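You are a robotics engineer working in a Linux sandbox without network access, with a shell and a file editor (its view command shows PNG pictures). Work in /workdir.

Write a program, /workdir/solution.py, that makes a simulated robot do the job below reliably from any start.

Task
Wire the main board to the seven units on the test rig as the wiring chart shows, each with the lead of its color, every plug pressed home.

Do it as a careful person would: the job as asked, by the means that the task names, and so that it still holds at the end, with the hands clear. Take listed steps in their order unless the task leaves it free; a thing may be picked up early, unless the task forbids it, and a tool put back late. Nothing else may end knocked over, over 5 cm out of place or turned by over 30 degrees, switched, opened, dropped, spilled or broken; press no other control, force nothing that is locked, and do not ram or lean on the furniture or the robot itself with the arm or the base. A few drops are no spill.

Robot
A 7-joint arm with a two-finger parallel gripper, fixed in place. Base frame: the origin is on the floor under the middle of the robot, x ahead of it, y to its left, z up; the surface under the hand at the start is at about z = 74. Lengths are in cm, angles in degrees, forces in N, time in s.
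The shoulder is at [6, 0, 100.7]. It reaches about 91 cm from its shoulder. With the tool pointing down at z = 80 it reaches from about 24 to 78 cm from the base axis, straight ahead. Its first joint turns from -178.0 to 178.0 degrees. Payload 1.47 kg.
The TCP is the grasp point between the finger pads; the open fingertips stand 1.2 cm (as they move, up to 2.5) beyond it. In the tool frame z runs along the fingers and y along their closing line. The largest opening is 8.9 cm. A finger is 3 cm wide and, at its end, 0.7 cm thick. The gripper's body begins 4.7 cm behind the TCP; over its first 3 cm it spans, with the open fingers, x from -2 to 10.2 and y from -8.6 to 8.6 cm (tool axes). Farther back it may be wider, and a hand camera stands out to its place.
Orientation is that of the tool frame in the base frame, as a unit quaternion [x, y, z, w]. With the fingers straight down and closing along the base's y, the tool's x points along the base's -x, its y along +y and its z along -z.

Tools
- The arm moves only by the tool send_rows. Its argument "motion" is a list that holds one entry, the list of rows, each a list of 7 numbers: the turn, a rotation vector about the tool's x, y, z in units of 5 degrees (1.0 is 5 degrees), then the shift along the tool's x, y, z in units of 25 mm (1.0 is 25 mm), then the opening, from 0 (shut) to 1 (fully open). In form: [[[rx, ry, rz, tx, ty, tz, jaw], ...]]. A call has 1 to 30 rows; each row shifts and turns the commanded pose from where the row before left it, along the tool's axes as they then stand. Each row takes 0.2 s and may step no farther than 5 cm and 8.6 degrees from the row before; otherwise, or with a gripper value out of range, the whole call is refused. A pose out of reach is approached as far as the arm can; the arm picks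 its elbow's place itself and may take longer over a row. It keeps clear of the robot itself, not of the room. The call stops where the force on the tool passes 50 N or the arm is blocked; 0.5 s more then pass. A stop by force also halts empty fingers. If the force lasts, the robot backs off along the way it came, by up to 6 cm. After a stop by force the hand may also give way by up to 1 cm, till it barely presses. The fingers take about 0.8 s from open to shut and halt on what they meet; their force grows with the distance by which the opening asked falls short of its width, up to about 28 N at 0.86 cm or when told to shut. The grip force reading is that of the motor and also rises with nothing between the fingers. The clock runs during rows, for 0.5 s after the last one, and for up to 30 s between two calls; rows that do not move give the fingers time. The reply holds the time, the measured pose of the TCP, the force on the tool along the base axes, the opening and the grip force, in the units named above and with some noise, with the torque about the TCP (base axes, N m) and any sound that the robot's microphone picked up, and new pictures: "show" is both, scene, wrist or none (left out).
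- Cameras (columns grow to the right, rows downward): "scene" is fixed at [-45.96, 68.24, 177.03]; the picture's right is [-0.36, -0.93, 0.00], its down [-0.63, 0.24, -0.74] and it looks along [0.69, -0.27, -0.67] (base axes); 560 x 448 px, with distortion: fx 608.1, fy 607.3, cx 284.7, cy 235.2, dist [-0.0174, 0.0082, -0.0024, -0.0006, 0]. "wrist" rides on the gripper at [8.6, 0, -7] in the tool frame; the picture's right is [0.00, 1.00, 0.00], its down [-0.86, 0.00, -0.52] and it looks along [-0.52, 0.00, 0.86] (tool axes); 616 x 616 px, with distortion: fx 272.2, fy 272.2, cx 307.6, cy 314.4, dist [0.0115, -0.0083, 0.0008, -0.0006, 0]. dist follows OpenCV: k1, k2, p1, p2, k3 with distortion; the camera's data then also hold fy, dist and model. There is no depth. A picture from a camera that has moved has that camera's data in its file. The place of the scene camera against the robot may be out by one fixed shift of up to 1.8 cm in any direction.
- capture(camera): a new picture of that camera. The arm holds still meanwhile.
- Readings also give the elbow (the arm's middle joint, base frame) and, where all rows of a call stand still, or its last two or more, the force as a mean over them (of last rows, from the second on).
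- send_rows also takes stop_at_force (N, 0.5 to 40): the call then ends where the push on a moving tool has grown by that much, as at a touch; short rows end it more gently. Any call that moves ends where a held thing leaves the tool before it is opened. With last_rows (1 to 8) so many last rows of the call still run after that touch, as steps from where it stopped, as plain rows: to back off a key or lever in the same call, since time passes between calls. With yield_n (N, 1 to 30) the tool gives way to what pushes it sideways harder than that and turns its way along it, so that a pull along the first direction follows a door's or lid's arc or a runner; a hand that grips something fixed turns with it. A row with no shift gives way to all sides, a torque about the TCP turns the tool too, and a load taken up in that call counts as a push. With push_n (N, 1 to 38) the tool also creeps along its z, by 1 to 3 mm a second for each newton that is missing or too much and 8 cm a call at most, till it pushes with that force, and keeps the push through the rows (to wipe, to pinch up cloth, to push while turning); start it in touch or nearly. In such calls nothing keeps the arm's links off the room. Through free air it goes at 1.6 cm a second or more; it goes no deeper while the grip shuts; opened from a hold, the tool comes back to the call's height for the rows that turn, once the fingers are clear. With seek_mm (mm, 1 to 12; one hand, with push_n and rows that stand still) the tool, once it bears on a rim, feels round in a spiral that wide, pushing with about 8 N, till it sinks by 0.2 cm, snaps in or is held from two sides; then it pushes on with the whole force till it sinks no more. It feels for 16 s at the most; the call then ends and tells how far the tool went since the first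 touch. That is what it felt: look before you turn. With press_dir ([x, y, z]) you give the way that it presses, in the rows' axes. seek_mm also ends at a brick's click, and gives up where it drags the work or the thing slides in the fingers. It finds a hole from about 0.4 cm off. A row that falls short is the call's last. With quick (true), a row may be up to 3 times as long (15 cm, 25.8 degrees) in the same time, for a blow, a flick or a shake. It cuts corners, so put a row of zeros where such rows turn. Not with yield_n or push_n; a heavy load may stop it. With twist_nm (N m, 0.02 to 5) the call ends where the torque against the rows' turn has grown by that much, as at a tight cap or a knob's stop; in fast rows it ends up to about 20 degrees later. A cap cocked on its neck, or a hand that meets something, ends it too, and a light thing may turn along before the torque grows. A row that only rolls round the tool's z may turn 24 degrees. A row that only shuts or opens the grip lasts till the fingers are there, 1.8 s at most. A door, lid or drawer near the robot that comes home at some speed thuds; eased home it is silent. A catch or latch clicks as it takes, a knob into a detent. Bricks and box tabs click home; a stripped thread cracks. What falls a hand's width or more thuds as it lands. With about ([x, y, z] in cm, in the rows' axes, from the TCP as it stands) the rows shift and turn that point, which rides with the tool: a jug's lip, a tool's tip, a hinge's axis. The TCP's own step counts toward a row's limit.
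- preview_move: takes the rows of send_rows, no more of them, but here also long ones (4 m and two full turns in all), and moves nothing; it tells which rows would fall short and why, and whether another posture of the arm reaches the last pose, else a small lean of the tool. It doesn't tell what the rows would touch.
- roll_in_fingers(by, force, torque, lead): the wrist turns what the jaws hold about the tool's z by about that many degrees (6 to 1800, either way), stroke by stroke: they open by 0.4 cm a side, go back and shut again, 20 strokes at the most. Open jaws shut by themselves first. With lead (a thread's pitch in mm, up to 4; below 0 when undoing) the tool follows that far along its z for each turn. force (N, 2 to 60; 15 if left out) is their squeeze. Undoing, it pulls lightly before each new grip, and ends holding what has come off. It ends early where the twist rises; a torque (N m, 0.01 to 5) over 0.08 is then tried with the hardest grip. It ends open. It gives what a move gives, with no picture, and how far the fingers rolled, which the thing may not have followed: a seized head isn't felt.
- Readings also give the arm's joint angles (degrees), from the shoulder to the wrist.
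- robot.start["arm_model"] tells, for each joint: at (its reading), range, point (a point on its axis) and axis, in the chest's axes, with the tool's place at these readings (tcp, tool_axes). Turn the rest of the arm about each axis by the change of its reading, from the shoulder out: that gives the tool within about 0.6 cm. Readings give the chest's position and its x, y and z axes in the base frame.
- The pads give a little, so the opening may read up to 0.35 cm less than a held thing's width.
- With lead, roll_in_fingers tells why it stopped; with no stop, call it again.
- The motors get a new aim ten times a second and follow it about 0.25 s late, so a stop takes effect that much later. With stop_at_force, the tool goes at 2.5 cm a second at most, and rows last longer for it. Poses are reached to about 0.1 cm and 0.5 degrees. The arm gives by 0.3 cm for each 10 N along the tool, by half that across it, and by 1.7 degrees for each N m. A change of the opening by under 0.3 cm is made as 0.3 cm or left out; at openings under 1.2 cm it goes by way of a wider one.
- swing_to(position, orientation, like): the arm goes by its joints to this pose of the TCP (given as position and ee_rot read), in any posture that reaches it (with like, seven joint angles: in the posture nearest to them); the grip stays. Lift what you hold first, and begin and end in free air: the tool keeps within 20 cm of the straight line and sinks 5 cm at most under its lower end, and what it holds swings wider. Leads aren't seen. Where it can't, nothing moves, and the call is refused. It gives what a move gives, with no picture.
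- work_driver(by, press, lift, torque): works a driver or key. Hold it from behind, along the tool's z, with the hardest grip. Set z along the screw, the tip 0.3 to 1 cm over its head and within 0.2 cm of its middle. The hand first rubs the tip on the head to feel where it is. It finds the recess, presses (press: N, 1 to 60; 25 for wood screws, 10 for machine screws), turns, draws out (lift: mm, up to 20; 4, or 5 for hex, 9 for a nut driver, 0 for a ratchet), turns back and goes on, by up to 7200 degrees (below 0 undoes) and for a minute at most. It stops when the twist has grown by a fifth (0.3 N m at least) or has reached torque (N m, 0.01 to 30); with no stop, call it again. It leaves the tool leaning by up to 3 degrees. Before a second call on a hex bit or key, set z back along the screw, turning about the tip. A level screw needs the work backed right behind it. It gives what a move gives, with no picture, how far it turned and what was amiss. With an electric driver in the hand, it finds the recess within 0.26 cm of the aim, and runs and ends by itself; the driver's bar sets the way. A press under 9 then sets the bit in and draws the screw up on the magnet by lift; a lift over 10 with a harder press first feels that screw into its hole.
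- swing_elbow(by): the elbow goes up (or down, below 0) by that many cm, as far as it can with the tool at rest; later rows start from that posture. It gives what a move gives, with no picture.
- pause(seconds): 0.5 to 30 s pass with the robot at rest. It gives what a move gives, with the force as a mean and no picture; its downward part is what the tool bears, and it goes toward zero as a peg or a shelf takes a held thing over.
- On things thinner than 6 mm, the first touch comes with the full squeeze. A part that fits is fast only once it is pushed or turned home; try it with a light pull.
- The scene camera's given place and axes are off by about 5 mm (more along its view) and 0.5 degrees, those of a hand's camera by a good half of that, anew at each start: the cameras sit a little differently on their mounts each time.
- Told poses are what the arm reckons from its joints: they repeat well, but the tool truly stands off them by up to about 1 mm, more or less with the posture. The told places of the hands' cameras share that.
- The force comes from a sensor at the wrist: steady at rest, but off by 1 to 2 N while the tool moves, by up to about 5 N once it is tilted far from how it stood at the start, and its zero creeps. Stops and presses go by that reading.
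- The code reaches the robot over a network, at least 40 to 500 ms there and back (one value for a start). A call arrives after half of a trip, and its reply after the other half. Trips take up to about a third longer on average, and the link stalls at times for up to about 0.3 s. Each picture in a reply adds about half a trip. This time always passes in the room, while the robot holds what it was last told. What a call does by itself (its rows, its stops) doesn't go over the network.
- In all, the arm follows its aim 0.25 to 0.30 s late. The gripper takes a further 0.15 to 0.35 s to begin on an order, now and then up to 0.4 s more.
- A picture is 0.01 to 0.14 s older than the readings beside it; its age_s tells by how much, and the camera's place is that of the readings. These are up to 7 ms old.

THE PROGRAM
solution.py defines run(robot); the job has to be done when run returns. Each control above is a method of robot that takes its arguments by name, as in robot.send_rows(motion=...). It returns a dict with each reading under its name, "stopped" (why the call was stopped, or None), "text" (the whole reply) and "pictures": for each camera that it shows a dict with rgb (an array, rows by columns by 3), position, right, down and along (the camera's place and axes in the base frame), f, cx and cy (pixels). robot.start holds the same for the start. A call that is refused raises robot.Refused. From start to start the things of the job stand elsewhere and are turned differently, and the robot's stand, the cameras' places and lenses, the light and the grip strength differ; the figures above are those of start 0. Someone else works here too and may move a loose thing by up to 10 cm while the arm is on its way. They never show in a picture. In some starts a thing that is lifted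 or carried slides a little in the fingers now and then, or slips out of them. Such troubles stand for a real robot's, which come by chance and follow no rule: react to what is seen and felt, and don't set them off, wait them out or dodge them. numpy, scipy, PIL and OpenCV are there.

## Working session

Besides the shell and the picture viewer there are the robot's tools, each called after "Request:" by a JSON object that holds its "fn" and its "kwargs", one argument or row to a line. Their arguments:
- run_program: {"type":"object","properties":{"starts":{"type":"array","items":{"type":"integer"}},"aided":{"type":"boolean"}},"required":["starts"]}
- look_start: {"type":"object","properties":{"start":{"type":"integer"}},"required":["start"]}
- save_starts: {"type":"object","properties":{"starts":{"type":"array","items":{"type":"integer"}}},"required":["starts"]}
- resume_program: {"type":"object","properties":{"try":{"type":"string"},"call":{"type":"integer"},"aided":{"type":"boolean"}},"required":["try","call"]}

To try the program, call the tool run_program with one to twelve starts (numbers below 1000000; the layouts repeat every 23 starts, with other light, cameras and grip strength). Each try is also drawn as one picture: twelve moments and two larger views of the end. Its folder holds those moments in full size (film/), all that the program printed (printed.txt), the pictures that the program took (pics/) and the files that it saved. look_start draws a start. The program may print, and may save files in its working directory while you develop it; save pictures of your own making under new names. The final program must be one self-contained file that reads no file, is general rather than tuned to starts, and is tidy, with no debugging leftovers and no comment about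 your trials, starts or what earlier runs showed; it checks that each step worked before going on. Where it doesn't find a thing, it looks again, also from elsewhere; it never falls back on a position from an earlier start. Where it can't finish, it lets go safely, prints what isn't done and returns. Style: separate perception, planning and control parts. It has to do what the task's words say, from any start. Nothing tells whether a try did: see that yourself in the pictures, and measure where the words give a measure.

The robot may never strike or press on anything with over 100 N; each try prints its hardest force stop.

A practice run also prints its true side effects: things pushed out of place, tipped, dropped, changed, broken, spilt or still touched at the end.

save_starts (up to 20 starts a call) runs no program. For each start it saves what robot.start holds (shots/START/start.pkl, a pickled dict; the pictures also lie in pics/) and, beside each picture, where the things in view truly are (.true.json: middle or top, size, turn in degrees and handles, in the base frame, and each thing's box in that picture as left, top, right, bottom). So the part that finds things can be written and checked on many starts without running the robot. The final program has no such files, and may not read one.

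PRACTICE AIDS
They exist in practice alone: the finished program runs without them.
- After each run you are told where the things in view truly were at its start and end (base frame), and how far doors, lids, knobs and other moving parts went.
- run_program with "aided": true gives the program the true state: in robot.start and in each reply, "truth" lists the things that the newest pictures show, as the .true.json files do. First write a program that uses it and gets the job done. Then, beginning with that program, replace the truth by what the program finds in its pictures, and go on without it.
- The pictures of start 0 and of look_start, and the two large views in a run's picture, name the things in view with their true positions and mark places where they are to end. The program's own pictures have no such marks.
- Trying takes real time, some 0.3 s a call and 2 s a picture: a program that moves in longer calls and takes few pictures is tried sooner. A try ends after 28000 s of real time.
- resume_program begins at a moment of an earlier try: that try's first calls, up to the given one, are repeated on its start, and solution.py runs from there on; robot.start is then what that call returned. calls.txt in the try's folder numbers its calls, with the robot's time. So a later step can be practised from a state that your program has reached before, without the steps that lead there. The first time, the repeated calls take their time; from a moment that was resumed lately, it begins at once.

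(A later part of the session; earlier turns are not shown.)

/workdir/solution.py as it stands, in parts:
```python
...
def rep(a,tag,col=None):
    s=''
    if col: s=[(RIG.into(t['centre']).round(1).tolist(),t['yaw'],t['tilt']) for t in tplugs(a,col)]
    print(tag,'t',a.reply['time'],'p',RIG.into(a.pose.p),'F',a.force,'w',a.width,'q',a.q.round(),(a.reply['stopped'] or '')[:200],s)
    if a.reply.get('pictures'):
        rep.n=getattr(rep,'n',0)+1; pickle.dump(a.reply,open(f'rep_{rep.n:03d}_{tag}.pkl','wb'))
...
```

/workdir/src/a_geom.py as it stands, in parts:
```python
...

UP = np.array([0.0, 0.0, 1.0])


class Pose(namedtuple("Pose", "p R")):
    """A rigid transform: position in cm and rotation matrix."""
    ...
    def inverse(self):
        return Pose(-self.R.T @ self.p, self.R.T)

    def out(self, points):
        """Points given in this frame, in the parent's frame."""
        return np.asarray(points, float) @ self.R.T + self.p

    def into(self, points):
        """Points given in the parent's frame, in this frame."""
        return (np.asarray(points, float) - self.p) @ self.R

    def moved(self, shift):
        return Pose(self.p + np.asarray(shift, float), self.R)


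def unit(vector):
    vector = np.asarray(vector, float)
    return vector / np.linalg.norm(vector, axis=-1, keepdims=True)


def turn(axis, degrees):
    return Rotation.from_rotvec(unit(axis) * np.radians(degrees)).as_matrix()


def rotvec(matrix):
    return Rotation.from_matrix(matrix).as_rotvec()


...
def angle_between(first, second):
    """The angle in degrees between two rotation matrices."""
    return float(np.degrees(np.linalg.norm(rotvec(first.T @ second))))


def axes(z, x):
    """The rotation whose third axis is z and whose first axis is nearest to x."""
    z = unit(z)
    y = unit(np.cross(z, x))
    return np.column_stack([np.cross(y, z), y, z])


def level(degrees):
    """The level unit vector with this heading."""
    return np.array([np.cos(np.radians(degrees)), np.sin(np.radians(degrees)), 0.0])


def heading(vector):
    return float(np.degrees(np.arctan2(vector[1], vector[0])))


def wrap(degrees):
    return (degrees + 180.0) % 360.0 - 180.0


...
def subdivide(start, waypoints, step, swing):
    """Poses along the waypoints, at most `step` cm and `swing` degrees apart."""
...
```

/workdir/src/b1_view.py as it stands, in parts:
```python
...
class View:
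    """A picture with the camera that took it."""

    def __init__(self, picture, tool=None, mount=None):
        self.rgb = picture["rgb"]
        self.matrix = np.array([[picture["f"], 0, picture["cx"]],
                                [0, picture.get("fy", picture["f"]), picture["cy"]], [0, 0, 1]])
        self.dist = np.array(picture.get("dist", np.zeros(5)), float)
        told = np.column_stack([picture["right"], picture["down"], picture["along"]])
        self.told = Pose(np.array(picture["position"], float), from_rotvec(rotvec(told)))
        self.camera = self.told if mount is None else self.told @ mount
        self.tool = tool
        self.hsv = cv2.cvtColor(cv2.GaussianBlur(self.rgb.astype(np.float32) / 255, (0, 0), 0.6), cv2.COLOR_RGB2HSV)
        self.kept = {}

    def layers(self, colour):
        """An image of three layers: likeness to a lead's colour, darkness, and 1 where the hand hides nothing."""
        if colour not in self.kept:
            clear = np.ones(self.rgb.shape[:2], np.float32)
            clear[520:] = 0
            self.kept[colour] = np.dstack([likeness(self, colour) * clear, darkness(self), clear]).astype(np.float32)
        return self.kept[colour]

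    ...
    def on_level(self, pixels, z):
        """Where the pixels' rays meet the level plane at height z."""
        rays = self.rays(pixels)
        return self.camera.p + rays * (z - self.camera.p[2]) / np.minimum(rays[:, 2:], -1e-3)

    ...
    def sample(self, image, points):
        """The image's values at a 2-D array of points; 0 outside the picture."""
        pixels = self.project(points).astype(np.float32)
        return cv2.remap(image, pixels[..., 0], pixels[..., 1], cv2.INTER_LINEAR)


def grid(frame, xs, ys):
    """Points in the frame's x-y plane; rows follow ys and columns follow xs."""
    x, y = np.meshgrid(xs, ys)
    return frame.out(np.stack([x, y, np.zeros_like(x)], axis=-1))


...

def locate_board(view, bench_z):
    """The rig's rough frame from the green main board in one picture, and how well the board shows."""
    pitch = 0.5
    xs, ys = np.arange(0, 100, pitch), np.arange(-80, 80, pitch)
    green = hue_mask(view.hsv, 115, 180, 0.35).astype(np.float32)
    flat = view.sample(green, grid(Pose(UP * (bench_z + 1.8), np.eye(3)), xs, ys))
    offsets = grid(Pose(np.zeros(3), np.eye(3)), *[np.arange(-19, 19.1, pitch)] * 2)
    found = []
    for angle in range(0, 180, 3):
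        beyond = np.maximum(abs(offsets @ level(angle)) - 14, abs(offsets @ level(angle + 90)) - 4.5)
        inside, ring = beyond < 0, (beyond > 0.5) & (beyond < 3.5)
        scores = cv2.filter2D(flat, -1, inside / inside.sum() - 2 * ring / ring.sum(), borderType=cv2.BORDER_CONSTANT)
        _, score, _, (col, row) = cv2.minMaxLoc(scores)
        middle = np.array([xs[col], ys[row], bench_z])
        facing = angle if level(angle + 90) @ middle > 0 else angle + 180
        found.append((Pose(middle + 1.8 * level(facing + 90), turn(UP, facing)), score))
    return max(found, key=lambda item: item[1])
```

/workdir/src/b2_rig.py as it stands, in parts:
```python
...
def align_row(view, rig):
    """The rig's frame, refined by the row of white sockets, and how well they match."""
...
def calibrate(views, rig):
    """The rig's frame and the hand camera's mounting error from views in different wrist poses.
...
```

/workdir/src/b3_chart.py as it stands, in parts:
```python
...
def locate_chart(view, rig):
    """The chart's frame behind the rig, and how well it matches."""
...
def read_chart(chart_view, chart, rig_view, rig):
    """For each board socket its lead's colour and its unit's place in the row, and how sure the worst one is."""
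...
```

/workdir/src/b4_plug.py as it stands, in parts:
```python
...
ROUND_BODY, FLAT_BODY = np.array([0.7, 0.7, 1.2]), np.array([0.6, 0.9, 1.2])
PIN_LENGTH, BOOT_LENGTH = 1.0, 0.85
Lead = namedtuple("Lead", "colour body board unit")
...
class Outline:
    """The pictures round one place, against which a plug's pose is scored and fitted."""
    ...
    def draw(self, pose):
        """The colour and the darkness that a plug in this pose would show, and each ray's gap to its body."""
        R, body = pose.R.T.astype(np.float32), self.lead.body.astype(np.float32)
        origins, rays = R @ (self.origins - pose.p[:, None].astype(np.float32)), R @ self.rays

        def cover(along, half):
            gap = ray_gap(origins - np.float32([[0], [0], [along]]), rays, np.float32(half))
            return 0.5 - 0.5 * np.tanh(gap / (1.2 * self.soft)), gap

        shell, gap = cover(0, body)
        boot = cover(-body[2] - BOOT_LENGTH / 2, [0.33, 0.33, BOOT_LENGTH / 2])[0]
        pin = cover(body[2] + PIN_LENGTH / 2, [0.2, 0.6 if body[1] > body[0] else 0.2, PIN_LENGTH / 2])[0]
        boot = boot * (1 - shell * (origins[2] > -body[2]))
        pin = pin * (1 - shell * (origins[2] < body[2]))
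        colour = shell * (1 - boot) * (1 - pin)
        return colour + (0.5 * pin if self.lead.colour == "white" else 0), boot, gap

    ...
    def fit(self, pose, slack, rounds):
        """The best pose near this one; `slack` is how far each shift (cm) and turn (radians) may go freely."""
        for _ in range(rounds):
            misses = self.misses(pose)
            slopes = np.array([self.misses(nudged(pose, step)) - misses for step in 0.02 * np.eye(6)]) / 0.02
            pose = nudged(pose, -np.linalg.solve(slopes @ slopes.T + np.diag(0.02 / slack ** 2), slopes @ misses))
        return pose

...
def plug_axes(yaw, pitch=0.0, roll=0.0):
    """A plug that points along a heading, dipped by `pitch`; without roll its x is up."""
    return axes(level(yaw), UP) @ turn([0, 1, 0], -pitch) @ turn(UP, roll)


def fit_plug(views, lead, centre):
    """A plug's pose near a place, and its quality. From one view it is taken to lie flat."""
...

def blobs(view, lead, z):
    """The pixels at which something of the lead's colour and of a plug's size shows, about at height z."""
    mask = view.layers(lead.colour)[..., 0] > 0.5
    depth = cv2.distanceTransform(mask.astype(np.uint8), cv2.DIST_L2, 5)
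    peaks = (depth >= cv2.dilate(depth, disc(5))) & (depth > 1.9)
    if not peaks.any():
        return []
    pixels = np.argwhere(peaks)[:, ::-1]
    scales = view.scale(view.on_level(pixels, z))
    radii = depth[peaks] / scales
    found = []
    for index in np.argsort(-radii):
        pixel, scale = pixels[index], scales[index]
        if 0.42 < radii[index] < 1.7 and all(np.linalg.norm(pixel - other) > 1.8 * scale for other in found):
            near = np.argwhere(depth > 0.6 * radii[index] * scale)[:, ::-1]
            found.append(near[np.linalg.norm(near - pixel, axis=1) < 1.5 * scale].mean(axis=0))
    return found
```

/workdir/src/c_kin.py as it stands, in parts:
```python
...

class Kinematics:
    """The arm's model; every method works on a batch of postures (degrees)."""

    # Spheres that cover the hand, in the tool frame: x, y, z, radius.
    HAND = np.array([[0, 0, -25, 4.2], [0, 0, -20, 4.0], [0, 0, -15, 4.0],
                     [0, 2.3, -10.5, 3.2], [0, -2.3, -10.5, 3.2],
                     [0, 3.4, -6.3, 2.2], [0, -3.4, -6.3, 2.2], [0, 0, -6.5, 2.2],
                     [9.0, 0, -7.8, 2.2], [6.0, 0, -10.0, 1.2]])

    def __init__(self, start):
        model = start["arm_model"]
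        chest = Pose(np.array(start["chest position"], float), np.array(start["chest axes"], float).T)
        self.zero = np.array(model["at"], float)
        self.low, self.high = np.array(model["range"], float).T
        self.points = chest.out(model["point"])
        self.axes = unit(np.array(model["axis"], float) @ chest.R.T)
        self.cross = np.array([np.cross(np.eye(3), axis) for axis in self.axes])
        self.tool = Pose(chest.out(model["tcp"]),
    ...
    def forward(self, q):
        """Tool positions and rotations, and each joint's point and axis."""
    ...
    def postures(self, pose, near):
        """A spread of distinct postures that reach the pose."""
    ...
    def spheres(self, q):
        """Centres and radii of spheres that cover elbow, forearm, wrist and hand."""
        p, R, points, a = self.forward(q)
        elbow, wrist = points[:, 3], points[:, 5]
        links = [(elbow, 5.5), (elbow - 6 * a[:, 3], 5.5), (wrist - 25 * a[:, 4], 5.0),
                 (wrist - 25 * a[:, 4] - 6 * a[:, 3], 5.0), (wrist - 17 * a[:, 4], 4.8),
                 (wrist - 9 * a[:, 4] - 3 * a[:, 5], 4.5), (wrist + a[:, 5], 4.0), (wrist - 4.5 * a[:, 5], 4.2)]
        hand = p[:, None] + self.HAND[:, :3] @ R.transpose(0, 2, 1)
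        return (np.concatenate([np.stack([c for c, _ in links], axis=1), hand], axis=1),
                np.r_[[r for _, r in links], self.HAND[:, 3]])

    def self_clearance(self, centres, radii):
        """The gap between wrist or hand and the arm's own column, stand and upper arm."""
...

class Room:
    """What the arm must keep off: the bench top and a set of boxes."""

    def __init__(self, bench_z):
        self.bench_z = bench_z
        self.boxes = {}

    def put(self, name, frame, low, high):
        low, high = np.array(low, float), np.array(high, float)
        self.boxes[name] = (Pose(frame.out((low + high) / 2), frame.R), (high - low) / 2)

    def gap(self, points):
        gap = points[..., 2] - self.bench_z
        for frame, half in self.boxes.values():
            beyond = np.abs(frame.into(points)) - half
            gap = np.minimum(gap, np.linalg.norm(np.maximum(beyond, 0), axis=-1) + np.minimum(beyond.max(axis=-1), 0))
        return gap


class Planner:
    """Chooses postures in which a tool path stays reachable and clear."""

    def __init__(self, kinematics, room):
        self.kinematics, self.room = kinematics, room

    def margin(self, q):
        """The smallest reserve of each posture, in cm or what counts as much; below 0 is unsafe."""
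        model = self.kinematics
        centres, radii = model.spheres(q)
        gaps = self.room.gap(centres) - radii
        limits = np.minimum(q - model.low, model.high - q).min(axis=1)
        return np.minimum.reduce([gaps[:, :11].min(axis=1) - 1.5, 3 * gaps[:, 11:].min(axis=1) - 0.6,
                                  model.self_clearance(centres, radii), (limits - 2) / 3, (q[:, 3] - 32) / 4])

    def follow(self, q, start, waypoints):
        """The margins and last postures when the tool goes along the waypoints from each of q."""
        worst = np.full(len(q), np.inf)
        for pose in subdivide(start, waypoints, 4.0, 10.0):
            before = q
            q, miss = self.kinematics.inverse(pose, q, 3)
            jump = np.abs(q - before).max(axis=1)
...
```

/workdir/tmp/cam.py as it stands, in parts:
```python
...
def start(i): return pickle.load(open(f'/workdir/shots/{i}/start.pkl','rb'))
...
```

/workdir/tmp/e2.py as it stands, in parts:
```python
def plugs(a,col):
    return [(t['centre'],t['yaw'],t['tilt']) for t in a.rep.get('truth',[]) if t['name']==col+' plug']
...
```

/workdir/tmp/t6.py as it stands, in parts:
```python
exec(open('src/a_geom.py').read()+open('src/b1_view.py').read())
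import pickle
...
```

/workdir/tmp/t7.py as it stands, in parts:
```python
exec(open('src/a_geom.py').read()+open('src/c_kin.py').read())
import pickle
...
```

```bash
cd /workdir; python - <<'E'
s=open('src/c_kin.py').read()
s=s[:s.index('class Room:')]
s=s.replace('''    # Spheres that cover the hand, in the tool frame: x, y, z, radius.
    HAND = np.array([[0, 0, -25, 4.2], [0, 0, -20, 4.0], [0, 0, -15, 4.0],
                     [0, 2.3, -10.5, 3.2], [0, -2.3, -10.5, 3.2],
                     [0, 3.4, -6.3, 2.2], [0, -3.4, -6.3, 2.2], [0, 0, -6.5, 2.2],
                     [9.0, 0, -7.8, 2.2], [6.0, 0, -10.0, 1.2]])

''','')
s=s.replace('self.HAND','HAND')
s=s.replace('''class Kinematics:''','''# Spheres that cover wrist, gripper body and camera, in the tool frame: x, y, z, radius.
HAND = np.array([[0, 0, -25, 4.2], [0, 0, -20, 4.0], [0, 0, -15, 4.0], [0, 2.3, -10.5, 3.2], [0, -2.3, -10.5, 3.2],
                 [0, 3.4, -6.3, 2.2], [0, -3.4, -6.3, 2.2], [0, 0, -6.5, 2.2], [9.0, 0, -7.8, 2.2], [6.0, 0, -10.0, 1.2]])
# Spheres that cover one finger; y counts outward from its pad.
FINGER = np.array([[x, 0.35, z, 0.35] for x in (-1.2, -0.4, 0.4, 1.2) for z in (2.15, 1.3, 0.4)] +
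                  [[x, y, z, r] for x in (-0.8, 0.8) for y, z, r in ((0.7, -0.8, 0.7), (1.0, -2.2, 0.9), (2.0, -3.8, 1.3))])
FINGER_REACH, FINGER_WIDTH = 2.45, 3.0


class Kinematics:''').replace("arm\n\n\n# Spheres","arm\n\n# Spheres")
s+='''class Room:
    """What the arm must keep off: the bench top and a set of boxes."""

    def __init__(self, boxes=()):
        self.boxes = dict(boxes)

    def put(self, name, frame, low, high):
        low, high = np.array(low, float), np.array(high, float)
        self.boxes[name] = (Pose(frame.out((low + high) / 2), frame.R), (high - low) / 2)

    def box_gap(self, points):
        gap = np.full(points.shape[:-1], np.inf)
        for frame, half in self.boxes.values():
            beyond = np.abs(frame.into(points)) - half
            gap = np.minimum(gap, np.linalg.norm(np.maximum(beyond, 0), axis=-1) + np.minimum(beyond.max(axis=-1), 0))
        return gap

    def gap(self, points):
        return np.minimum(points[..., 2] - BENCH_Z, self.box_gap(points))

    def hand_gap(self, tool, opening):
        """The clearance of the hand and its fingers at this pose and opening."""
        finger = FINGER + [0, opening / 2, 0, 0]
        spheres = np.vstack([HAND + [0, 0, 0, 0.2], finger, finger * [1, -1, 1, 1]])
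        return float((self.gap(tool.out(spheres[:, :3])) - spheres[:, 3]).min())


class Planner:
    """Chooses postures in which a tool path stays reachable and clear, and ways to get into them."""

    def __init__(self, kinematics, room):
        self.kinematics, self.room = kinematics, room
        self.random = np.random.default_rng(0)

    def margin(self, q):
        """The smallest reserve of each posture, in cm or what counts as much; below 0 is unsafe."""
        model = self.kinematics
        centres, radii = model.spheres(q)
        gaps = self.room.gap(centres) - radii
        hand = gaps[:, -len(HAND):].min(axis=1)
        limits = np.minimum(q - model.low, model.high - q).min(axis=1)
        return np.minimum.reduce([gaps[:, :-len(HAND)].min(axis=1) - 2.0, np.where(hand < 0, hand, np.inf),
                                  model.self_clearance(centres, radii), (limits - 2) / 3,
                                  (q[:, 3] - 32) / 4, (158 - q[:, 3]) / 3])

    def follow(self, q, start, waypoints):
        """The margins and last postures when the tool goes along the waypoints from each of q."""
        worst, q = np.full(len(q), np.inf), q.copy()
        for pose in subdivide(start, waypoints, 4.0, 10.0):
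            live = worst >= 0
            if not live.any():
                break
            before = q[live]
            q[live], miss = self.kinematics.inverse(pose, before, 3)
            jump = np.abs(q[live] - before).max(axis=1)
            worst[live] = np.minimum.reduce([worst[live], self.margin(q[live]), np.where(miss > 0.3, -miss, np.inf),
                                             (50 - jump) / 5])
        return worst, q

    def can_follow(self, now, start, waypoints, reserve=0.0):
        return self.follow(now[None], start, waypoints)[0][0] >= reserve

    def starts(self, now, waypoints, reserve):
        """Postures at the first waypoint from which the rest can be followed, the best first."""
        q = self.kinematics.postures(waypoints[0], now)
        if not len(q):
            return q
        margins = np.minimum(self.margin(q), self.follow(q, waypoints[0], waypoints[1:])[0])
        worth = np.minimum(margins, 4.0) - np.abs(q - now).max(axis=1) / 100 - np.maximum(q[:, 3] - 140, 0) / 4
        return q[[index for index in np.argsort(-worth) if margins[index] >= reserve]]

    def swing_margin(self, starts, goals):
        """The margins of straight joint moves, which must stay high and near the straight line."""
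        shares = np.linspace(0, 1, 15)[:, None, None]
        q = (starts + shares * (goals - starts)).reshape(-1, 7)
        tips = self.kinematics.forward(q)[0].reshape(len(shares), -1, 3)
        astray = np.linalg.norm(tips - tips[0] - shares * (tips[-1] - tips[0]), axis=2)
        sunk = np.minimum(tips[0, :, 2], tips[-1, :, 2]) - tips[..., 2]
        centres, radii = self.kinematics.spheres(q)
        low = (self.room.gap(centres) - radii).min(axis=1).reshape(len(shares), -1)
        margins = [self.margin(q).reshape(len(shares), -1), low - 4, self.room.gap(tips) - 8, 16 - astray, 3.5 - sunk]
        return np.minimum.reduce(margins)[1:].min(axis=0)

    def swings(self, now, goal):
        """Postures to swing through in order to reach the goal; empty if no safe way is found."""
        if self.swing_margin(now[None], goal[None])[0] >= 0:
            return [goal]
        for stops, spread in ((1, 15), (1, 35), (2, 20), (2, 40)):
            shares = np.linspace(0, 1, stops + 2)[:, None, None]
            chains = now + shares * (goal - now) + np.zeros((1, 300, 7))
            chains[1:-1] += self.random.normal(0, spread, (1, 300, 7)) + self.random.normal(0, 8, (stops, 300, 7))
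            safe = np.minimum.reduce([self.swing_margin(a, b) for a, b in zip(chains, chains[1:])]) >= 0
            safe &= (chains[1:-1, :, 3] < 140).all(axis=0)
            if safe.any():
                lengths = np.abs(np.diff(chains, axis=0)).max(axis=2).sum(axis=0)
                return list(chains[1:, np.argmin(np.where(safe, lengths, np.inf))])
        return []
'''
open('src/c_kin.py','w').write(s)

s=open('src/a_geom.py').read()
s=s.replace('UP = np.array([0.0, 0.0, 1.0])\n','UP = np.array([0.0, 0.0, 1.0])\nBENCH_Z = 74.0\n')
s=s.replace('''    def moved(self, shift):
        return Pose(self.p + np.asarray(shift, float), self.R)
''','''    def moved(self, shift):
        """Shifted along the parent's axes."""
        return Pose(self.p + np.asarray(shift, float), self.R)

    def at(self, point):
        """Shifted along its own axes."""
        return Pose(self.out(point), self.R)

    def turned(self, axis, degrees):
        """Turned about one of its own axes."""
        return Pose(self.p, self.R @ turn(axis, degrees))
''')
open('src/a_geom.py','w').write(s)
s=open('src/b1_view.py').read()
s=s.replace('def locate_board(view, bench_z):','def locate_board(view):').replace('bench_z','BENCH_Z').replace('def __init__(self, picture, tool=None, mount=None):','def __init__(self, picture, mount=None):').replace('        self.tool = tool\n','')
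open('src/b1_view.py','w').write(s)

s=open('src/b4_plug.py').read()
s+='''

def crossing(first, first_ray, second, second_ray):
    """The point at which two rays come nearest, and how far apart they are there."""
    depths = np.linalg.lstsq(np.column_stack([first_ray, -second_ray]), second - first, rcond=None)[0]
    a, b = first + depths[0] * first_ray, second + depths[1] * second_ray
    return (a + b) / 2, float(np.linalg.norm(a - b))


def lying_plugs(view, lead, allowed):
    """The lead's plugs that one view shows on the bench, the clearest first."""
    found = []
    for pixel in blobs(view, lead, BENCH_Z + 0.7):
        place = view.on_level([pixel], BENCH_Z + lead.body[0])[0]
        if allowed(place, view):
            found.append(fit_plug([view], lead, place))
    return distinct(found, 0.6)


def standing_plugs(views, lead, allowed):
    """The lead's plugs in whatever attitude, from two views, the clearest first."""
    rays = [[view.rays([pixel])[0] for pixel in blobs(view, lead, BENCH_Z + 1.2)] for view in views]
    found = []
    for first, second in itertools.product(*rays):
        place, apart = crossing(views[0].camera.p, first, views[1].camera.p, second)
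        if apart < 0.8 and -0.3 < place[2] - BENCH_Z < 6 and all(allowed(place, view) for view in views):
            found.append(fit_plug(views, lead, place))
    return distinct(found, 0.55)


def distinct(found, least):
    kept = []
    for pose, quality in sorted(found, key=lambda item: -item[1]):
        if quality > least and all(np.linalg.norm(pose.p - other.p) > 1.5 for other in kept):
            kept.append(pose)
    return kept[:2]


def buried_length(view, lead, ends, others):
    """For how many cm other leads lie over the cord between these two plugs."""
    pitch = 0.15
    first, last = (end.out([0, 0, -2.2]) * [1, 1, 0] + UP * (BENCH_Z + 0.25) for end in ends)
    points = grid(Pose(first, axes(UP, last - first)), np.arange(0, np.linalg.norm(last - first) + pitch, pitch),
                  np.arange(-60, 61) * pitch)
    own = view.sample(view.layers(lead.colour), points)[..., 0]
    foreign = np.max([view.sample(view.layers(other.colour), points)[..., 0] for other in others] + [0 * own], axis=0)
    rows = np.arange(len(own))
    bends = 0.05 * (rows[:, None] - rows) ** 2.0
    cost, buried = 0.3 * abs(rows - 60.0), np.zeros(len(rows))
    for shown, covered in zip(own.T, np.maximum(foreign - own, 0).T):
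        origin = np.argmin(cost + bends, axis=1)
        cost, buried = cost[origin] + bends[rows, origin] + 1 - shown, buried[origin] + covered * pitch
    return float(buried[np.argmin(cost + 0.3 * abs(rows - 60.0))])
'''
open('src/b4_plug.py','w').write(s)
E
cat > src/c_plan.py <<'E'


# ---------------------------------------------------------------- planning: looks, grips and ways

CAMERA = np.array([8.6, 0.0, -7.0])     # the hand camera's place in the tool frame
CAMERA_DIP = 31.1                       # the angle between its view and the fingers
TRAVEL_HEIGHT = 22.0                    # the tool crosses the bench this high, above the cords' arches
HANG_HEIGHT = 30.0                      # a plug held this high lifts the lead's other plug off the bench

# `plug` is the plug's pose with its x toward the camera, and `hold` the tool's pose in that frame.
Grip = namedtuple("Grip", "plug hold width opening")


def gaze(target, distance, side, tilt, slant=0.0, above=10.0):
    """The tool pose from which the camera sees the target `above` degrees over the picture's middle.

    The camera is on the hand's `side` (a heading) and stands `tilt` degrees out that way from the target's
    vertical, and `slant` degrees across."""
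    def leaning(degrees):
        return -UP * np.cos(np.radians(degrees)) - level(side) * np.sin(np.radians(degrees))

    R = axes(leaning(tilt + above - CAMERA_DIP), level(side))
    return Pose(target, turn(level(side), slant)) @ Pose(-distance * leaning(tilt) - R @ CAMERA, R)


def raised(tool):
    return tool.moved(UP * max(BENCH_Z + TRAVEL_HEIGHT - tool.p[2], 0))


def stereo_ways(target, side):
    """Pairs of tool poses that see the target from two directions, the handiest first."""
    for aside in (0, 40, -40, 90, -90, 180):
        for tilt, slants in itertools.product((-12, -30, 10), ((-22, 22), (-40, 0), (40, 0))):
            yield [gaze(target, 21.0, side + aside, tilt, slant) for slant in slants]


def hold(depth, lean):
    """The tool in the frame of a plug `depth` thick: it leans back over the cord, fingers behind the front face."""
    R = turn([0, 1, 0], lean - 90)
    corner = np.array([0.22 - depth / 2, 0, ROUND_BODY[2] - 0.25 - FINGER_WIDTH * np.cos(np.radians(lean))])
    return Pose(corner + FINGER_WIDTH / 2 * R[:, 0] - FINGER_REACH * R[:, 2], R)


def grips(lead, plug, leans, room):
    """The grips on a plug for which the hand has room, the best first."""
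    found = []
    for quarter, twist, (rank, lean) in itertools.product(range(4), (0, 12, -12, 25, -25), enumerate(leans)):
        depth, width = 2 * np.roll(lead.body[:2], quarter)
        frame = plug.turned(UP, 90 * quarter + twist)
        relative = hold(depth, lean)
        slope = abs(frame.R[2, 1])
        if (frame @ relative).R[2, 2] > -0.25 or slope > 0.6 or frame.R[2, 0] < -0.3:
            continue
        for play in (1.6, 0.9):
            tips = (frame @ relative).out([[x, y * (width + play + 1.4) / 2, FINGER_REACH] for x in (-1.5, 1.5) for y in (-1, 1)])
            lift = max(BENCH_Z + 0.15 - tips[:, 2].min(), 0) / max(frame.R[2, 0], 0.4)
            grip = Grip(frame, relative.moved([lift, 0, 0]), width, width + play)
            if lift < 0.4 and room.hand_gap(frame @ grip.hold, grip.opening) > 0.05:
                found.append((0.3 * rank + abs(twist) / 10 + 4 * lift + 2 * slope + (play < 1), grip))
                break
    return [grip for _, grip in sorted(found, key=lambda item: item[0])]


def seats(rig, socket, lead, grip, sides, room):
    """The plug's poses in a socket for which the hand has room, with the camera toward each of `sides`."""
    for side in sides:
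        if lead.body is FLAT_BODY and side % 180 != (0 if grip.width > 1.5 else 90):
            continue
        seat = rig @ Pose(SOCKETS[socket] + UP * lead.body[2], plug_axes(side, 90))
        if room.hand_gap(seat @ grip.hold, grip.width + 0.7) > 0.05:
            yield seat


def attitude(plug):
    """The heading toward which a plug tips, and how far it dips."""
    yaw = heading(plug.R[:, 1]) + 90
    return yaw, float(np.degrees(np.arctan2(-plug.R[2, 2], plug.R[:, 2] @ level(yaw))))


def sweep(stops):
    """Plug poses through stops given as position, heading and dip, which all change evenly."""
    poses = [Pose(stops[0][0], plug_axes(*stops[0][1:]))]
    for first, second in zip(stops, stops[1:]):
        count = int(np.ceil((abs(second[1] - first[1]) + abs(second[2] - first[2]) + 1) / 35))
        for share in np.arange(1, count + 1) / count:
            place, yaw, dip = (a + share * (b - a) for a, b in zip(first, second))
            poses.append(Pose(place, plug_axes(yaw, dip)))
    return poses


def turns(start, goal):
    """The goal heading as reached from the start by the short and, unless it is far, by the long way round."""
    short = wrap(goal - start)
    return [start + short] + ([start + short - np.sign(short) * 360] if abs(short) > 90 else [])


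def above(place, height):
    return np.r_[place[:2], BENCH_Z + height]


def hoist(plug, tail):
    """Stops that lift a plug till its lead hangs free, without dragging the `tail` end far."""
    yaw, dip = attitude(plug)
    over = plug.p + 0.55 * (tail - plug.p)
    return [(plug.p + 5 * UP, yaw, dip), (above(over, HANG_HEIGHT - 5), yaw, 25), (above(over, HANG_HEIGHT), yaw, 25)]


def laying_ways(rig, first_stops, outward, landing, last_stops):
    """Ways that set a hanging lead's free plug down at `landing` and draw the cord out toward `outward`."""
    yaw, place = first_stops[-1][1], rig.out([*landing, 0]) + 7 * outward * rig.R[:, 0]
    for drawing in turns(yaw, heading(outward * rig.R[:, 0])):
        yield sweep(first_stops + [(above(place, HANG_HEIGHT), drawing, 25), (above(place, HANG_HEIGHT - 7), drawing, 25)]
                    + last_stops(drawing))


def ways_to_board(rig, lead, grip, first_stops, room):
    """Ways into the board's socket that leave the other plug lying in front of the rig."""
    along = SOCKETS[lead.board, 0]
    for swing, outward in itertools.product((0, 30, 60, 90, 180), (np.sign(along),) if along else (1, -1)):
        for seat in seats(rig, lead.board, lead, grip, [-90 + outward * (90 - swing)], room):
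            def last_stops(drawing):
                yaw = drawing + wrap(attitude(seat)[0] - drawing + outward) - outward
                return [(rig.out([along - 3 * outward, -8, 17]), (drawing + yaw) / 2, 55), (seat.p + 7 * UP, yaw, 90)]

            for way in laying_ways(rig, first_stops, outward, (along - 19 * outward, -15), last_stops):
                yield way + [seat]


def ways_to_bench(rig, lead, grip, first_stops, room):
    """Ways that lay the whole lead out along the free strip in front of the rig."""
    for outward in (-1, 1):
        end = rig.out([13 * outward, -14, (lead.body[:2].sum() - grip.width / 2) + 0.15])
        yield from laying_ways(rig, first_stops, outward, (-19 * outward, -14),
                               lambda drawing: [(end + 4 * UP, drawing, 0), (end, drawing, 0)])


def ways_to_unit(rig, lead, grip, room):
    """Ways that take a half-connected lead's free plug over the board into its unit's socket."""
    yaw, dip = attitude(grip.plug)
    toward = np.sign(SOCKETS[lead.unit, 0] - SOCKETS[lead.board, 0]) or 1
    sides = [-90 + toward * swing for swing in (0, 30, -30, 60, -60, 90, -90, 180)]
    for seat in seats(rig, lead.unit, lead, grip, sides, room):
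        middle = (grip.plug.p + rig.out(SOCKETS[lead.board]) + seat.p) / 3
        for goal in turns(yaw, attitude(seat)[0]):
            yield sweep([(grip.plug.p + 4 * UP, yaw, dip),
                         (above(0.6 * grip.plug.p + 0.4 * middle, 13), yaw + 0.15 * (goal - yaw), max(dip, 40)),
                         (above(middle, 18), yaw + 0.7 * (goal - yaw), 80),
                         (above(seat.p, 16), goal, 90)]) + [seat]


def furnish(room, rig):
    """Enters the rig and the wall behind it."""
    room.put("plate", rig, [-22.6, -7.1, 0], [22.6, 14.1, 0.85])
    room.put("board", rig, [-14.1, -6.4, 0], [14.1, 2.5, 2.9])
    room.put("board sockets", rig, [-12.1, -1.3, 0], [12.1, 1.3, 3.8])
    room.put("units", rig, [-22.4, 3.5, 0], [22.4, 13.5, 3.45])
    room.put("motors", rig, [-21.5, 8.9, 0], [21.5, 13.5, 5.0])
    room.put("wall", rig, [-120, 44, 0], [120, 70, 120])


def put_chart(room, chart, doubt):
    room.put("chart", chart, [-21.3 - doubt, 0, -4], [21.3 + doubt, 30.3 + doubt, 0.3 + doubt])
    room.put("chart stand", Pose(chart.p, axes(UP, chart.R[:, 0])), [-21.3, 0, 0], [21.3, 24, 1])
    room.put("chart back", Pose(chart.p, axes(UP, chart.R[:, 0])), [-21.3, 12, 0], [21.3, 24, 22])


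def put_plug(room, name, lead, plug):
    room.put(name, plug, -lead.body - BOOT_LENGTH * UP, lead.body + PIN_LENGTH * UP)
E
cat > src/d_arm.py <<'E'


# ---------------------------------------------------------------- control: the arm


class Setback(Exception):
    """A step did not go as planned; the caller looks again and retries."""


class Arm:
    """Sends moves to the robot and keeps its latest readings."""

    FULL_OPENING = 8.9

    def __init__(self, robot, room):
        self.robot = robot
        self.planner = Planner(Kinematics(robot.start), room)
        self.opening = robot.start["width"]
        self.mount = None
        self.note(robot.start)

    def note(self, reply):
        self.pose = Pose(np.array(reply["position"], float), Rotation.from_quat(reply["ee_rot"]).as_matrix())
        self.q = np.array(reply["joint angles"], float)
        self.force = np.array(reply["ft_force"], float)
        self.width = reply["width"]
        return reply

    def send(self, rows, **options):
        jaw = float(np.clip(self.opening / self.FULL_OPENING, 0, 1))
        return self.note(self.robot.send_rows(motion=[[[float(x) for x in row] + [jaw] for row in rows]], **options))

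    def try_move(self, waypoints, step=4.5, **options):
        """Goes through the waypoints in straight lines; returns the last reply."""
        poses = [self.pose] + subdivide(self.pose, waypoints, step, 8.0)
        rows = [np.r_[np.degrees(rotvec(a.R.T @ b.R)) / 5, a.into(b.p) / 2.5] for a, b in zip(poses, poses[1:])]
        for first in range(0, len(rows), 30):
            reply = self.send(rows[first:first + 30], **options)
            if reply["stopped"]:
                break
        return reply

    def move(self, waypoints, step=4.5):
        stopped = self.try_move(waypoints, step)["stopped"]
        if stopped:
            raise Setback(f"the arm was stopped: {stopped}")

    def jaws(self, opening):
        self.opening = opening
        self.send([np.zeros(6)] * 2)

    def look(self, camera="wrist"):
        return View(self.robot.capture(camera=camera)["pictures"][camera], self.mount if camera == "wrist" else None)

    def rise(self):
        if raised(self.pose).p[2] > self.pose.p[2] + 1:
            self.move([raised(self.pose)])

    def swing(self, posture):
        position, R = self.planner.kinematics.forward(posture[None])[:2]
        reply = self.note(self.robot.swing_to(position=position[0].tolist(), like=posture.tolist(),
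                                              orientation=Rotation.from_matrix(R[0]).as_quat().tolist()))
        if reply["stopped"]:
            raise Setback(f"the arm was stopped: {reply['stopped']}")

    def reach(self, way, reserve=0.5):
        """Brings the tool to a way's first pose, in a posture that suits the rest; tells whether there is one."""
        planner = self.planner
        near = np.linalg.norm(way[0].p - self.pose.p) < 16 and angle_between(way[0].R, self.pose.R) < 70
        lead_in = [way[0]] if near else [raised(self.pose), raised(way[0]), way[0]]
        if angle_between(way[0].R, self.pose.R) < 110 and planner.can_follow(self.q, self.pose, lead_in + way[1:], 2.0):
            self.move(lead_in)
            return True
        for posture in planner.starts(self.q, [raised(way[0])] + way, reserve)[:4]:
            self.rise()
            try:
                stops = planner.swings(self.q, posture)
                for stop in stops:
                    self.swing(stop)
            except self.robot.Refused:
                continue
            if stops and planner.can_follow(self.q, self.pose, way):
                self.move([way[0]])
                return True
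        return False

    def reach_any(self, ways):
        """Goes to the start of the first of these ways that the arm can follow, and returns it."""
        for way in ways:
            if min(self.planner.room.hand_gap(pose, 3.0) for pose in way) > 2 and self.reach(way):
                return way
        raise Setback("the arm finds no pose from which to look")
E
cat > src/e_job.py <<'E'


# ---------------------------------------------------------------- control: the job

# Places on the bench, in the rig's frame, over which loose leads are looked for.
SEARCH_SPOTS = ((-36, 6), (36, 6), (0, -10), (-48, -8), (48, -8), (-44, 24), (44, 24))
# How far the tool leans from square to the plug, in order of preference.
PLUGGING_LEANS, CARRYING_LEANS = (60, 64, 55, 68, 50, 72), (20, 0, 40, 60)


class Job:
    """Surveys the rig and connects the leads one by one."""

    def __init__(self, robot):
        self.robot = robot
        self.room = Room()
        self.arm = Arm(robot, self.room)
        self.rig, self.leads = None, []
        self.seated = {}        # socket: the pose of the plug in it
        self.loose = {}         # colour: the poses of its plugs as last seen on the bench
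        self.buried = {}        # colour: how much of its cord lies under others
        self.held = None        # the lead and the grip, while a plug is in the fingers

    # ---- looking

    def view(self, target, distance, side=90, tilt=-10, above=15):
        """A picture of a place in the rig's frame, from about the direction asked for."""
        facing = heading(self.rig.R[:, 0]) + side
        self.arm.reach_any([gaze(self.rig.out(target), distance + back, facing + aside, tilt + lean, above=above)]
                           for back in (0, 5) for aside in (0, 25, -25) for lean in (0, -12, 12))
        return self.arm.look()

    def find_rig(self):
        views = [View(picture) for picture in self.robot.start["pictures"].values()]
        for bearing in (0, 40, -40, None):
            self.rig, score = max((locate_board(view) for view in views), key=lambda item: item[1])
            if score > 0.3:
                return views
            if bearing is not None:
                self.arm.reach_any([[gaze(above(45 * level(bearing), 0), 48, bearing, -10)]])
                views = [self.arm.look(), self.arm.look("scene")]
        raise Setback("the main board was not found")

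    def survey(self):
        """Measures the rig and the camera's mount, and reads the chart."""
        views = self.find_rig()
        furnish(self.room, self.rig)
        chart, score = max((locate_chart(view, self.rig) for view in views), key=lambda item: item[1])
        if score > 0.65:
            put_chart(self.room, chart, 3.0)
        else:
            self.room.put("chart", self.rig.at([0, 14, 0]).turned([1, 0, 0], 60), [-32, 0, -12], [32, 34, 0])
        top = self.view([0, 3, 3.7], 24, tilt=-12)
        self.rig, score = align_row(top, self.rig)
        if score < 0.45:
            raise Setback("the board's sockets were not found")
        front = self.view([0, 22, 14], 32, tilt=-50)
        sides = [self.view([0, 3, 3.7], 22, side, 25) for side in (0, -90)]
        self.rig, self.arm.mount, slots, agreeing = calibrate([top] + sides, self.rig)
        if agreeing < 3:
            raise Setback("the views of the sockets disagree")
        furnish(self.room, self.rig)
        front.camera = front.told @ self.arm.mount
        chart, score = locate_chart(front, self.rig)
        wiring, sureness = read_chart(front, chart, top, self.rig)
        if min(score, sureness) < 0.55:
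            raise Setback("the chart could not be read")
        put_chart(self.room, chart, 0.3)
        self.leads = [Lead(colour, FLAT_BODY if slots[board] else ROUND_BODY, board, COUNT + place)
                      for board, (colour, place) in enumerate(wiring)]

    def in_the_open(self, place, view):
        """Whether a place is on the bench, off the rig, and not hidden from this view."""
        along, away, _ = self.rig.into(place)
        sight = place + np.linspace(0, 1, 40)[:, None] * (view.camera.p - place)
        return abs(along) < 64 and -26 < away < 42 and self.room.box_gap(sight).min() > 0

    def unplugged(self):
        return [lead for lead in self.leads if lead.board not in self.seated]

    def scan(self, spot):
        """Updates what is known of the loose leads round a place on the bench."""
        view = self.view([*spot, 0], 39, tilt=-18)
        for lead in self.unplugged():
            seen = lying_plugs(view, lead, self.in_the_open)
            elsewhere = [plug for plug in self.loose.get(lead.colour, [])
                         if np.linalg.norm(self.rig.into(plug.p)[:2] - spot) > 22
                         and all(np.linalg.norm(plug.p - other.p) > 11 for other in seen)]
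            self.loose[lead.colour] = (seen + elsewhere)[:2]
            if len(seen) == 2:
                others = [other for other in self.unplugged() if other is not lead]
                self.buried[lead.colour] = buried_length(view, lead, seen, others)

    def clutter(self, lead):
        """The room with the other leads' loose plugs in it."""
        room = Room(self.room.boxes)
        for other in self.unplugged():
            for index, plug in enumerate(self.loose.get(other.colour, []) if other is not lead else []):
                put_plug(room, (other.colour, index), other, plug)
        return room

    def inspect(self, lead, place, side, reach):
        """The exact pose of the lead's plug within `reach` of a place, from two close views."""
        for _ in range(3):
            way = self.arm.reach_any(stereo_ways(place, side))
            views = [self.arm.look()]
            self.arm.move(way[1:])
            views.append(self.arm.look())
            found = standing_plugs(views, lead, lambda point, view: np.linalg.norm(point - place) < reach
                                   and self.in_the_open(point, view))
            if not found:
                side += 50
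                continue
            plug = min(found, key=lambda pose: np.linalg.norm(pose.p - place))
            if np.linalg.norm(plug.p - place) < 7:
                return plug
            place = plug.p
        raise Setback(f"the {lead.colour} plug was not found")

    # ---- handling a plug

    def approach(self, lead, plug, leans, ways_for):
        """Brings the hand over a plug, in a grip and posture that suit one of the ways; returns the grip."""
        for reserve in (1.5, 0.3):
            for grip in grips(lead, plug, leans, self.clutter(lead))[:8]:
                tool = grip.plug @ grip.hold
                for way in itertools.islice(ways_for(grip), 4):
                    self.arm.opening = grip.opening
                    if self.arm.reach([tool.moved(8 * UP), tool] + [pose @ grip.hold for pose in way], reserve):
                        return grip
        return None

    def grasp(self, lead, grip):
        """Closes in on the plug, following it if it has shifted, and takes it."""
        for height in (2.4, 0.0):
            self.arm.move([(grip.plug @ grip.hold).moved(height * UP)], step=2.0 if height else 1.0)
            seen = follow_plug(self.arm.look(), lead, grip.plug, grip.width)
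            if seen is None:
                raise Setback(f"the {lead.colour} plug is not where it was")
            grip = grip._replace(plug=seen)
        offset = (grip.plug @ grip.hold).inverse() @ self.arm.pose
        if np.linalg.norm(offset.p) > 0.2 or angle_between(offset.R, np.eye(3)) > 6:
            self.arm.move([grip.plug @ grip.hold])
        self.arm.jaws(0)
        if abs(self.arm.width - grip.width) > 0.17:
            raise Setback(f"the fingers did not close squarely on the {lead.colour} plug")
        grip = squared(grip, self.arm.pose)
        self.held = (lead, grip)
        return grip

    def carry(self, grip, ways):
        """Takes the held plug along the first of the ways that the arm can follow, to just over its end."""
        for way in ways:
            path = [pose @ grip.hold for pose in way]
            if self.arm.planner.can_follow(self.arm.q, self.arm.pose, path):
                self.arm.move(path[:1], step=2.0)
                self.arm.move(path[1:-1])
                if abs(self.arm.width - grip.width) > 0.2:
                    raise Setback("the plug slipped from the fingers")
                return way[-1]
        raise Setback("the arm finds no way on with the plug")

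    def press_home(self, grip, seat):
        """Feels the held plug into its socket and pushes till it snaps in."""
        tool = seat @ grip.hold
        for spiral in (4, 8):
            self.arm.move([tool.moved(UP * (PIN_LENGTH + 0.4))], step=2.5)
            touch = self.arm.try_move([tool], step=0.3, stop_at_force=3)
            push = self.arm.send([np.zeros(6)] * 3, push_n=25, seek_mm=spiral, press_dir=(grip.hold.R.T @ UP).tolist())
            if any("snap" in str(reply.get("heard")) for reply in (touch, push)):
                return
        raise Setback("the plug did not snap in")

    def let_go(self):
        self.arm.jaws(self.arm.width + 0.8)
        self.held = None
        clear = self.arm.pose.at([0, 0, -5])
        self.arm.move([clear], step=2.0)

    def seat(self, lead, socket, grip, ways):
        seat = self.carry(grip, ways)
        self.press_home(grip, seat)
        self.let_go()
        self.seated[socket] = seat
        put_plug(self.room, socket, lead, seat)

    # ---- the steps of one lead

    def tail(self, lead, plug):
        """Where the lead's other plug is."""
        others = [other.p for other in self.loose.get(lead.colour, []) if np.linalg.norm(other.p - plug.p) > 11]
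        return others[0] if others else plug.out([0, 0, -28])

    def can_take(self, lead, plug, leans):
        tools = [grip.plug @ grip.hold for grip in grips(lead, plug, leans, self.clutter(lead))[:3]]
        return any(len(self.arm.planner.starts(self.arm.q, [tool.moved(8 * UP), tool], 0.5)) for tool in tools)

    def pick_up(self, lead, plug, leans, ways_to):
        """Takes a loose lead by one plug; returns the grip and the ways on from there."""
        def ways_for(grip):
            return ways_to(self.rig, lead, grip, hoist(grip.plug, self.tail(lead, grip.plug)), self.room)

        plug = self.inspect(lead, plug.p, heading(plug.R[:, 2]), 12)
        grip = self.approach(lead, plug, leans, ways_for)
        if grip is None:
            raise Setback(f"the arm finds no grip on the {lead.colour} plug")
        grip = self.grasp(lead, grip)
        return grip, ways_for(grip)

    def connect_board(self, lead, plug):
        self.seat(lead, lead.board, *self.pick_up(lead, plug, PLUGGING_LEANS, ways_to_board))

    def lay_out(self, lead, plug):
        grip, ways = self.pick_up(lead, plug, CARRYING_LEANS, ways_to_bench)
        self.arm.try_move([self.carry(grip, ways) @ grip.hold], step=1.0)
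        self.let_go()
        self.loose[lead.colour], self.buried[lead.colour] = [], 0.0
        self.scan((0, -10))

    def connect_unit(self, lead):
        def ways_for(grip):
            return ways_to_unit(self.rig, lead, grip, self.room)

        socket = self.rig.out(SOCKETS[lead.board])
        outward = np.sign(self.seated[lead.board].R[:, 0] @ self.rig.R[:, 0] + np.sign(SOCKETS[lead.board, 0]) * 2)
        place = self.rig.out([SOCKETS[lead.board, 0] - 15 * outward, -13, 1])
        grip = self.approach(lead, self.inspect(lead, place, heading(place - socket), 22), PLUGGING_LEANS, ways_for)
        if grip is None:
            raise Setback(f"the arm finds no grip on the {lead.colour} lead's free plug")
        grip = self.grasp(lead, grip)
        self.seat(lead, lead.unit, grip, ways_for(grip))

    def next_step(self):
        for lead in self.leads:
            if lead.board in self.seated and lead.unit not in self.seated and lead.colour not in self.given_up:
                self.current = lead
                return self.connect_unit(lead)
        leads = sorted((lead for lead in self.unplugged() if lead.colour not in self.given_up),
                       key=lambda lead: (self.buried.get(lead.colour, 0) > 0.25, lead.body is not FLAT_BODY,
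                                         abs(SOCKETS[lead.unit, 0])))
        lead = self.current = leads[0]
        for leans, step in ((PLUGGING_LEANS, self.connect_board), (CARRYING_LEANS, self.lay_out)):
            for plug in self.loose.get(lead.colour, []):
                if self.can_take(lead, plug, leans):
                    return step(lead, plug)
        raise Setback(f"no plug of the {lead.colour} lead can be taken")

    def work(self):
        self.given_up, failures = set(), {}
        self.survey()
        for spot in SEARCH_SPOTS[:2]:
            self.scan(spot)
        while any(lead.unit not in self.seated and lead.colour not in self.given_up for lead in self.leads):
            try:
                self.next_step()
                lead = self.current
                if lead.unit in self.seated and self.unplugged():
                    side = self.rig.into(self.loose[lead.colour][0].p)[0] > 0
                    self.scan(SEARCH_SPOTS[int(side)])
            except Setback as setback:
                print(setback)
                failures[self.current.colour] = failures.get(self.current.colour, 0) + 1
                if failures[self.current.colour] >= 2:
                    self.given_up.add(self.current.colour)
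                self.let_go()
        self.arm.rise()


def run(robot):
    Job(robot).work()
E
python - <<'E'
s=open('/workdir/src/b4_plug.py').read()
s=s.replace('''def blobs(view''','''def follow_plug(view, lead, plug, width):
    """A known plug's pose after a small shift over the bench; None if it no longer shows there.

    `width` is the size of its body along the pose's y."""
    lead = lead._replace(body=np.array([lead.body[:2].sum() - width / 2, width / 2, lead.body[2]]))
    slack, pose = np.array([1e-3, 1, 1, 1, 1e-3, 1e-3]), plug
    for pitch in (0.25, 0.09):
        outline = Outline([view], lead, pose.p, pitch)
        pose = outline.fit(pose, slack, 5)
    return pose if outline.quality(pose) > 0.45 and np.linalg.norm(pose.p - plug.p) < 1.5 else None


def blobs(view''')
s=s.replace("[0.2, 0.6 if body[1] > body[0] else 0.2, PIN_LENGTH / 2]","[*np.where(body[:2] > 0.8, 0.6, 0.2), PIN_LENGTH / 2]")
open('/workdir/src/b4_plug.py','w').write(s)
s=open('/workdir/src/c_plan.py').read()
s=s.replace('''def seats(''','''def squared(grip, tool):
    """The grip as it stands once the fingers have shut at this pose, centring the plug and squaring it up."""
    plug = tool.inverse() @ grip.plug
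    along = unit(plug.R[:, 2] * [1, 0, 1])
    plug = Pose(plug.p * [1, 0, 1], axes(along, np.cross([0, 1, 0], along)))
    return grip._replace(plug=tool @ plug, hold=plug.inverse())


def seats(''')
open('/workdir/src/c_plan.py','w').write(s)
E
cat > tmp/dev.py <<'E'


# ---- practice instrumentation (never part of the final file)
import pickle as _pk, time as _time
np.set_printoptions(precision=2,suppress=True,linewidth=220)
_S=dict(t=0,truth=[],job=None,n=0,call=0)
def _ypr(R):
    z=R[:,2]; y=heading(z); p=-np.degrees(np.arcsin(z[2])); r=heading((plug_axes(y,p).T@R)[:,0]); return np.array([y,p,r]).round(0)
def _pl(P):
    r=_S['job'].rig; P=r.inverse()@P; return f'{P.p} {_ypr(P.R)}'
def _log(*a):
    s=f"[{_S['call']} {_S['t']:.0f}s] "+' '.join(str(x) for x in a)
    open('log.txt','a').write(s+'\n')
def _truth(colour,P):
    c=[t for t in _S['truth'] if t['name']==colour+' plug']
    if not c: return ''
    t=min(c,key=lambda t:np.linalg.norm(t['centre']-P.p)); y=_ypr(P.R)
    return f"| err {P.into(t['centre'])-[0,0,.08]} dpitch {90-t['tilt']-y[1]:.0f} dyaw {(t['yaw']+90-y[0]+90)%180-90:.0f}"
class _Rob:
    def __init__(s,r): s.r=r; s.start=r.start; s.Refused=r.Refused
    def __getattr__(s,n):
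        def f(**k):
            _S['call']+=1
            try: rep=getattr(s.r,n)(**k)
            except s.r.Refused as e:
                _log('REFUSED',n,str(e)[:150],np.round(k.get('like',[]))); raise
            _S['t']=rep.get('time',_S['t']); _S['last']=rep
            if rep.get('truth') is not None and rep.get('pictures'): _S['truth']=rep['truth']
            if n=='capture':
                _S['n']+=1; p=dict(rep['pictures'][k['camera']]); p['rgb']=cv2.imencode('.png',p['rgb'])[1]
                j=_S['job']; _pk.dump(dict(pic=p,truth=rep.get('truth'),mount=j.arm.mount and tuple(j.arm.mount),rig=j.rig and tuple(j.rig),tool=tuple(j.arm.pose)),open(f"v{_S['call']:03d}.pkl",'wb'))
            elif n=='swing_to': _log('  swing',np.round(k['like']),'off',np.abs(np.array(rep['joint angles'])-k['like']).max().round())
            elif rep.get('stopped') or rep.get('heard'):
                _log('  >',(rep['stopped'] or '')[:70],'heard',rep.get('heard'),'went',rep.get('the tool went since the first touch'),'F',rep['ft_force'],'w',rep['width'])
            return rep
        return f
def _wrap(cls,name,pre=None,post=None):
    g=getattr(cls,name)
    def f(self,*a,**k):
        if pre: pre(self,*a,**k)
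        try: r=g(self,*a,**k)
        except Setback as e:
            if not getattr(e,'_l',0): e._l=1; _log('SETBACK',name,str(e)[:200],'w',_S['job'].arm.width,'q',_S['job'].arm.q.round())
            raise
        if post: post(self,r,*a,**k)
        return r
    setattr(cls,name,f)
def _gr(g): return f'plug {_pl(g.plug)} lean {np.degrees(np.arctan2(g.hold.R[2,2],-g.hold.R[0,2])):.0f} w {g.width:.1f} open {g.opening:.1f}'
def _inhand(self,lead,grip,tag):
    self.arm.look(); _log(tag,'w',self.arm.width,_truth(lead.colour,self.arm.pose@grip.hold.inverse()),'q',self.arm.q.round())
_wrap(Job,'survey',post=lambda s,r:_log('rig',s.rig.p,round(heading(s.rig.R[:,0]),1),'mount',s.arm.mount.p,np.degrees(rotvec(s.arm.mount.R)),[(l.colour,l.unit-7,int(l.body is FLAT_BODY)) for l in s.leads]))
_wrap(Job,'scan',post=lambda s,r,spot:_log('scan',spot,{l.colour:([s.rig.into(p.p)[:2].round().tolist() for p in s.loose.get(l.colour,[])],round(s.buried.get(l.colour,-1),2)) for l in s.unplugged() if any(np.linalg.norm(s.rig.into(p.p)[:2]-spot)<30 for p in s.loose.get(l.colour,[]))}))
_wrap(Job,'inspect',post=lambda s,r,lead,*a:_log('inspect',lead.colour,_pl(r),_truth(lead.colour,r)))
_wrap(Job,'approach',post=lambda s,r,*a:_log('approach',r and _gr(r)))
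_wrap(Job,'grasp',post=lambda s,r,lead,g:_log('grasped',_gr(r),'width',s.arm.width,_truth(lead.colour,r.plug)))
_wrap(Job,'carry',post=lambda s,r,g,w:(_log('carried to',(s.rig.inverse()@r).p,'side',round(attitude(s.rig.inverse()@r)[0])),_inhand(s,s.held[0],g,'inhand')))
_wrap(Job,'press_home',post=lambda s,r,g,seat:_log('HOME off',s.rig.R.T@((s.arm.pose@g.hold.inverse()).p-seat.p)))
for _n in ('connect_board','connect_unit','lay_out'): _wrap(Job,_n,pre=lambda s,lead,*a,_n=_n:_log('==',_n,lead.colour))
def run(robot):
    job=Job(_Rob(robot)); _S['job']=job
    try: job.work()
    finally:
        _log('end',sorted(job.seated)); print('seated',len(job.seated),'time',_S['t'])
E
cat > mk.sh <<'E'
#!/bin/bash
# usage: mk.sh [dev]
cd /workdir; cat src/[a-e]*.py > solution.py; [ -n "$1" ] && cat tmp/$1.py >> solution.py; python -m py_compile solution.py && wc -l solution.py
E
chmod +x mk.sh; ./mk.sh dev
```

```text
1368 solution.py
```

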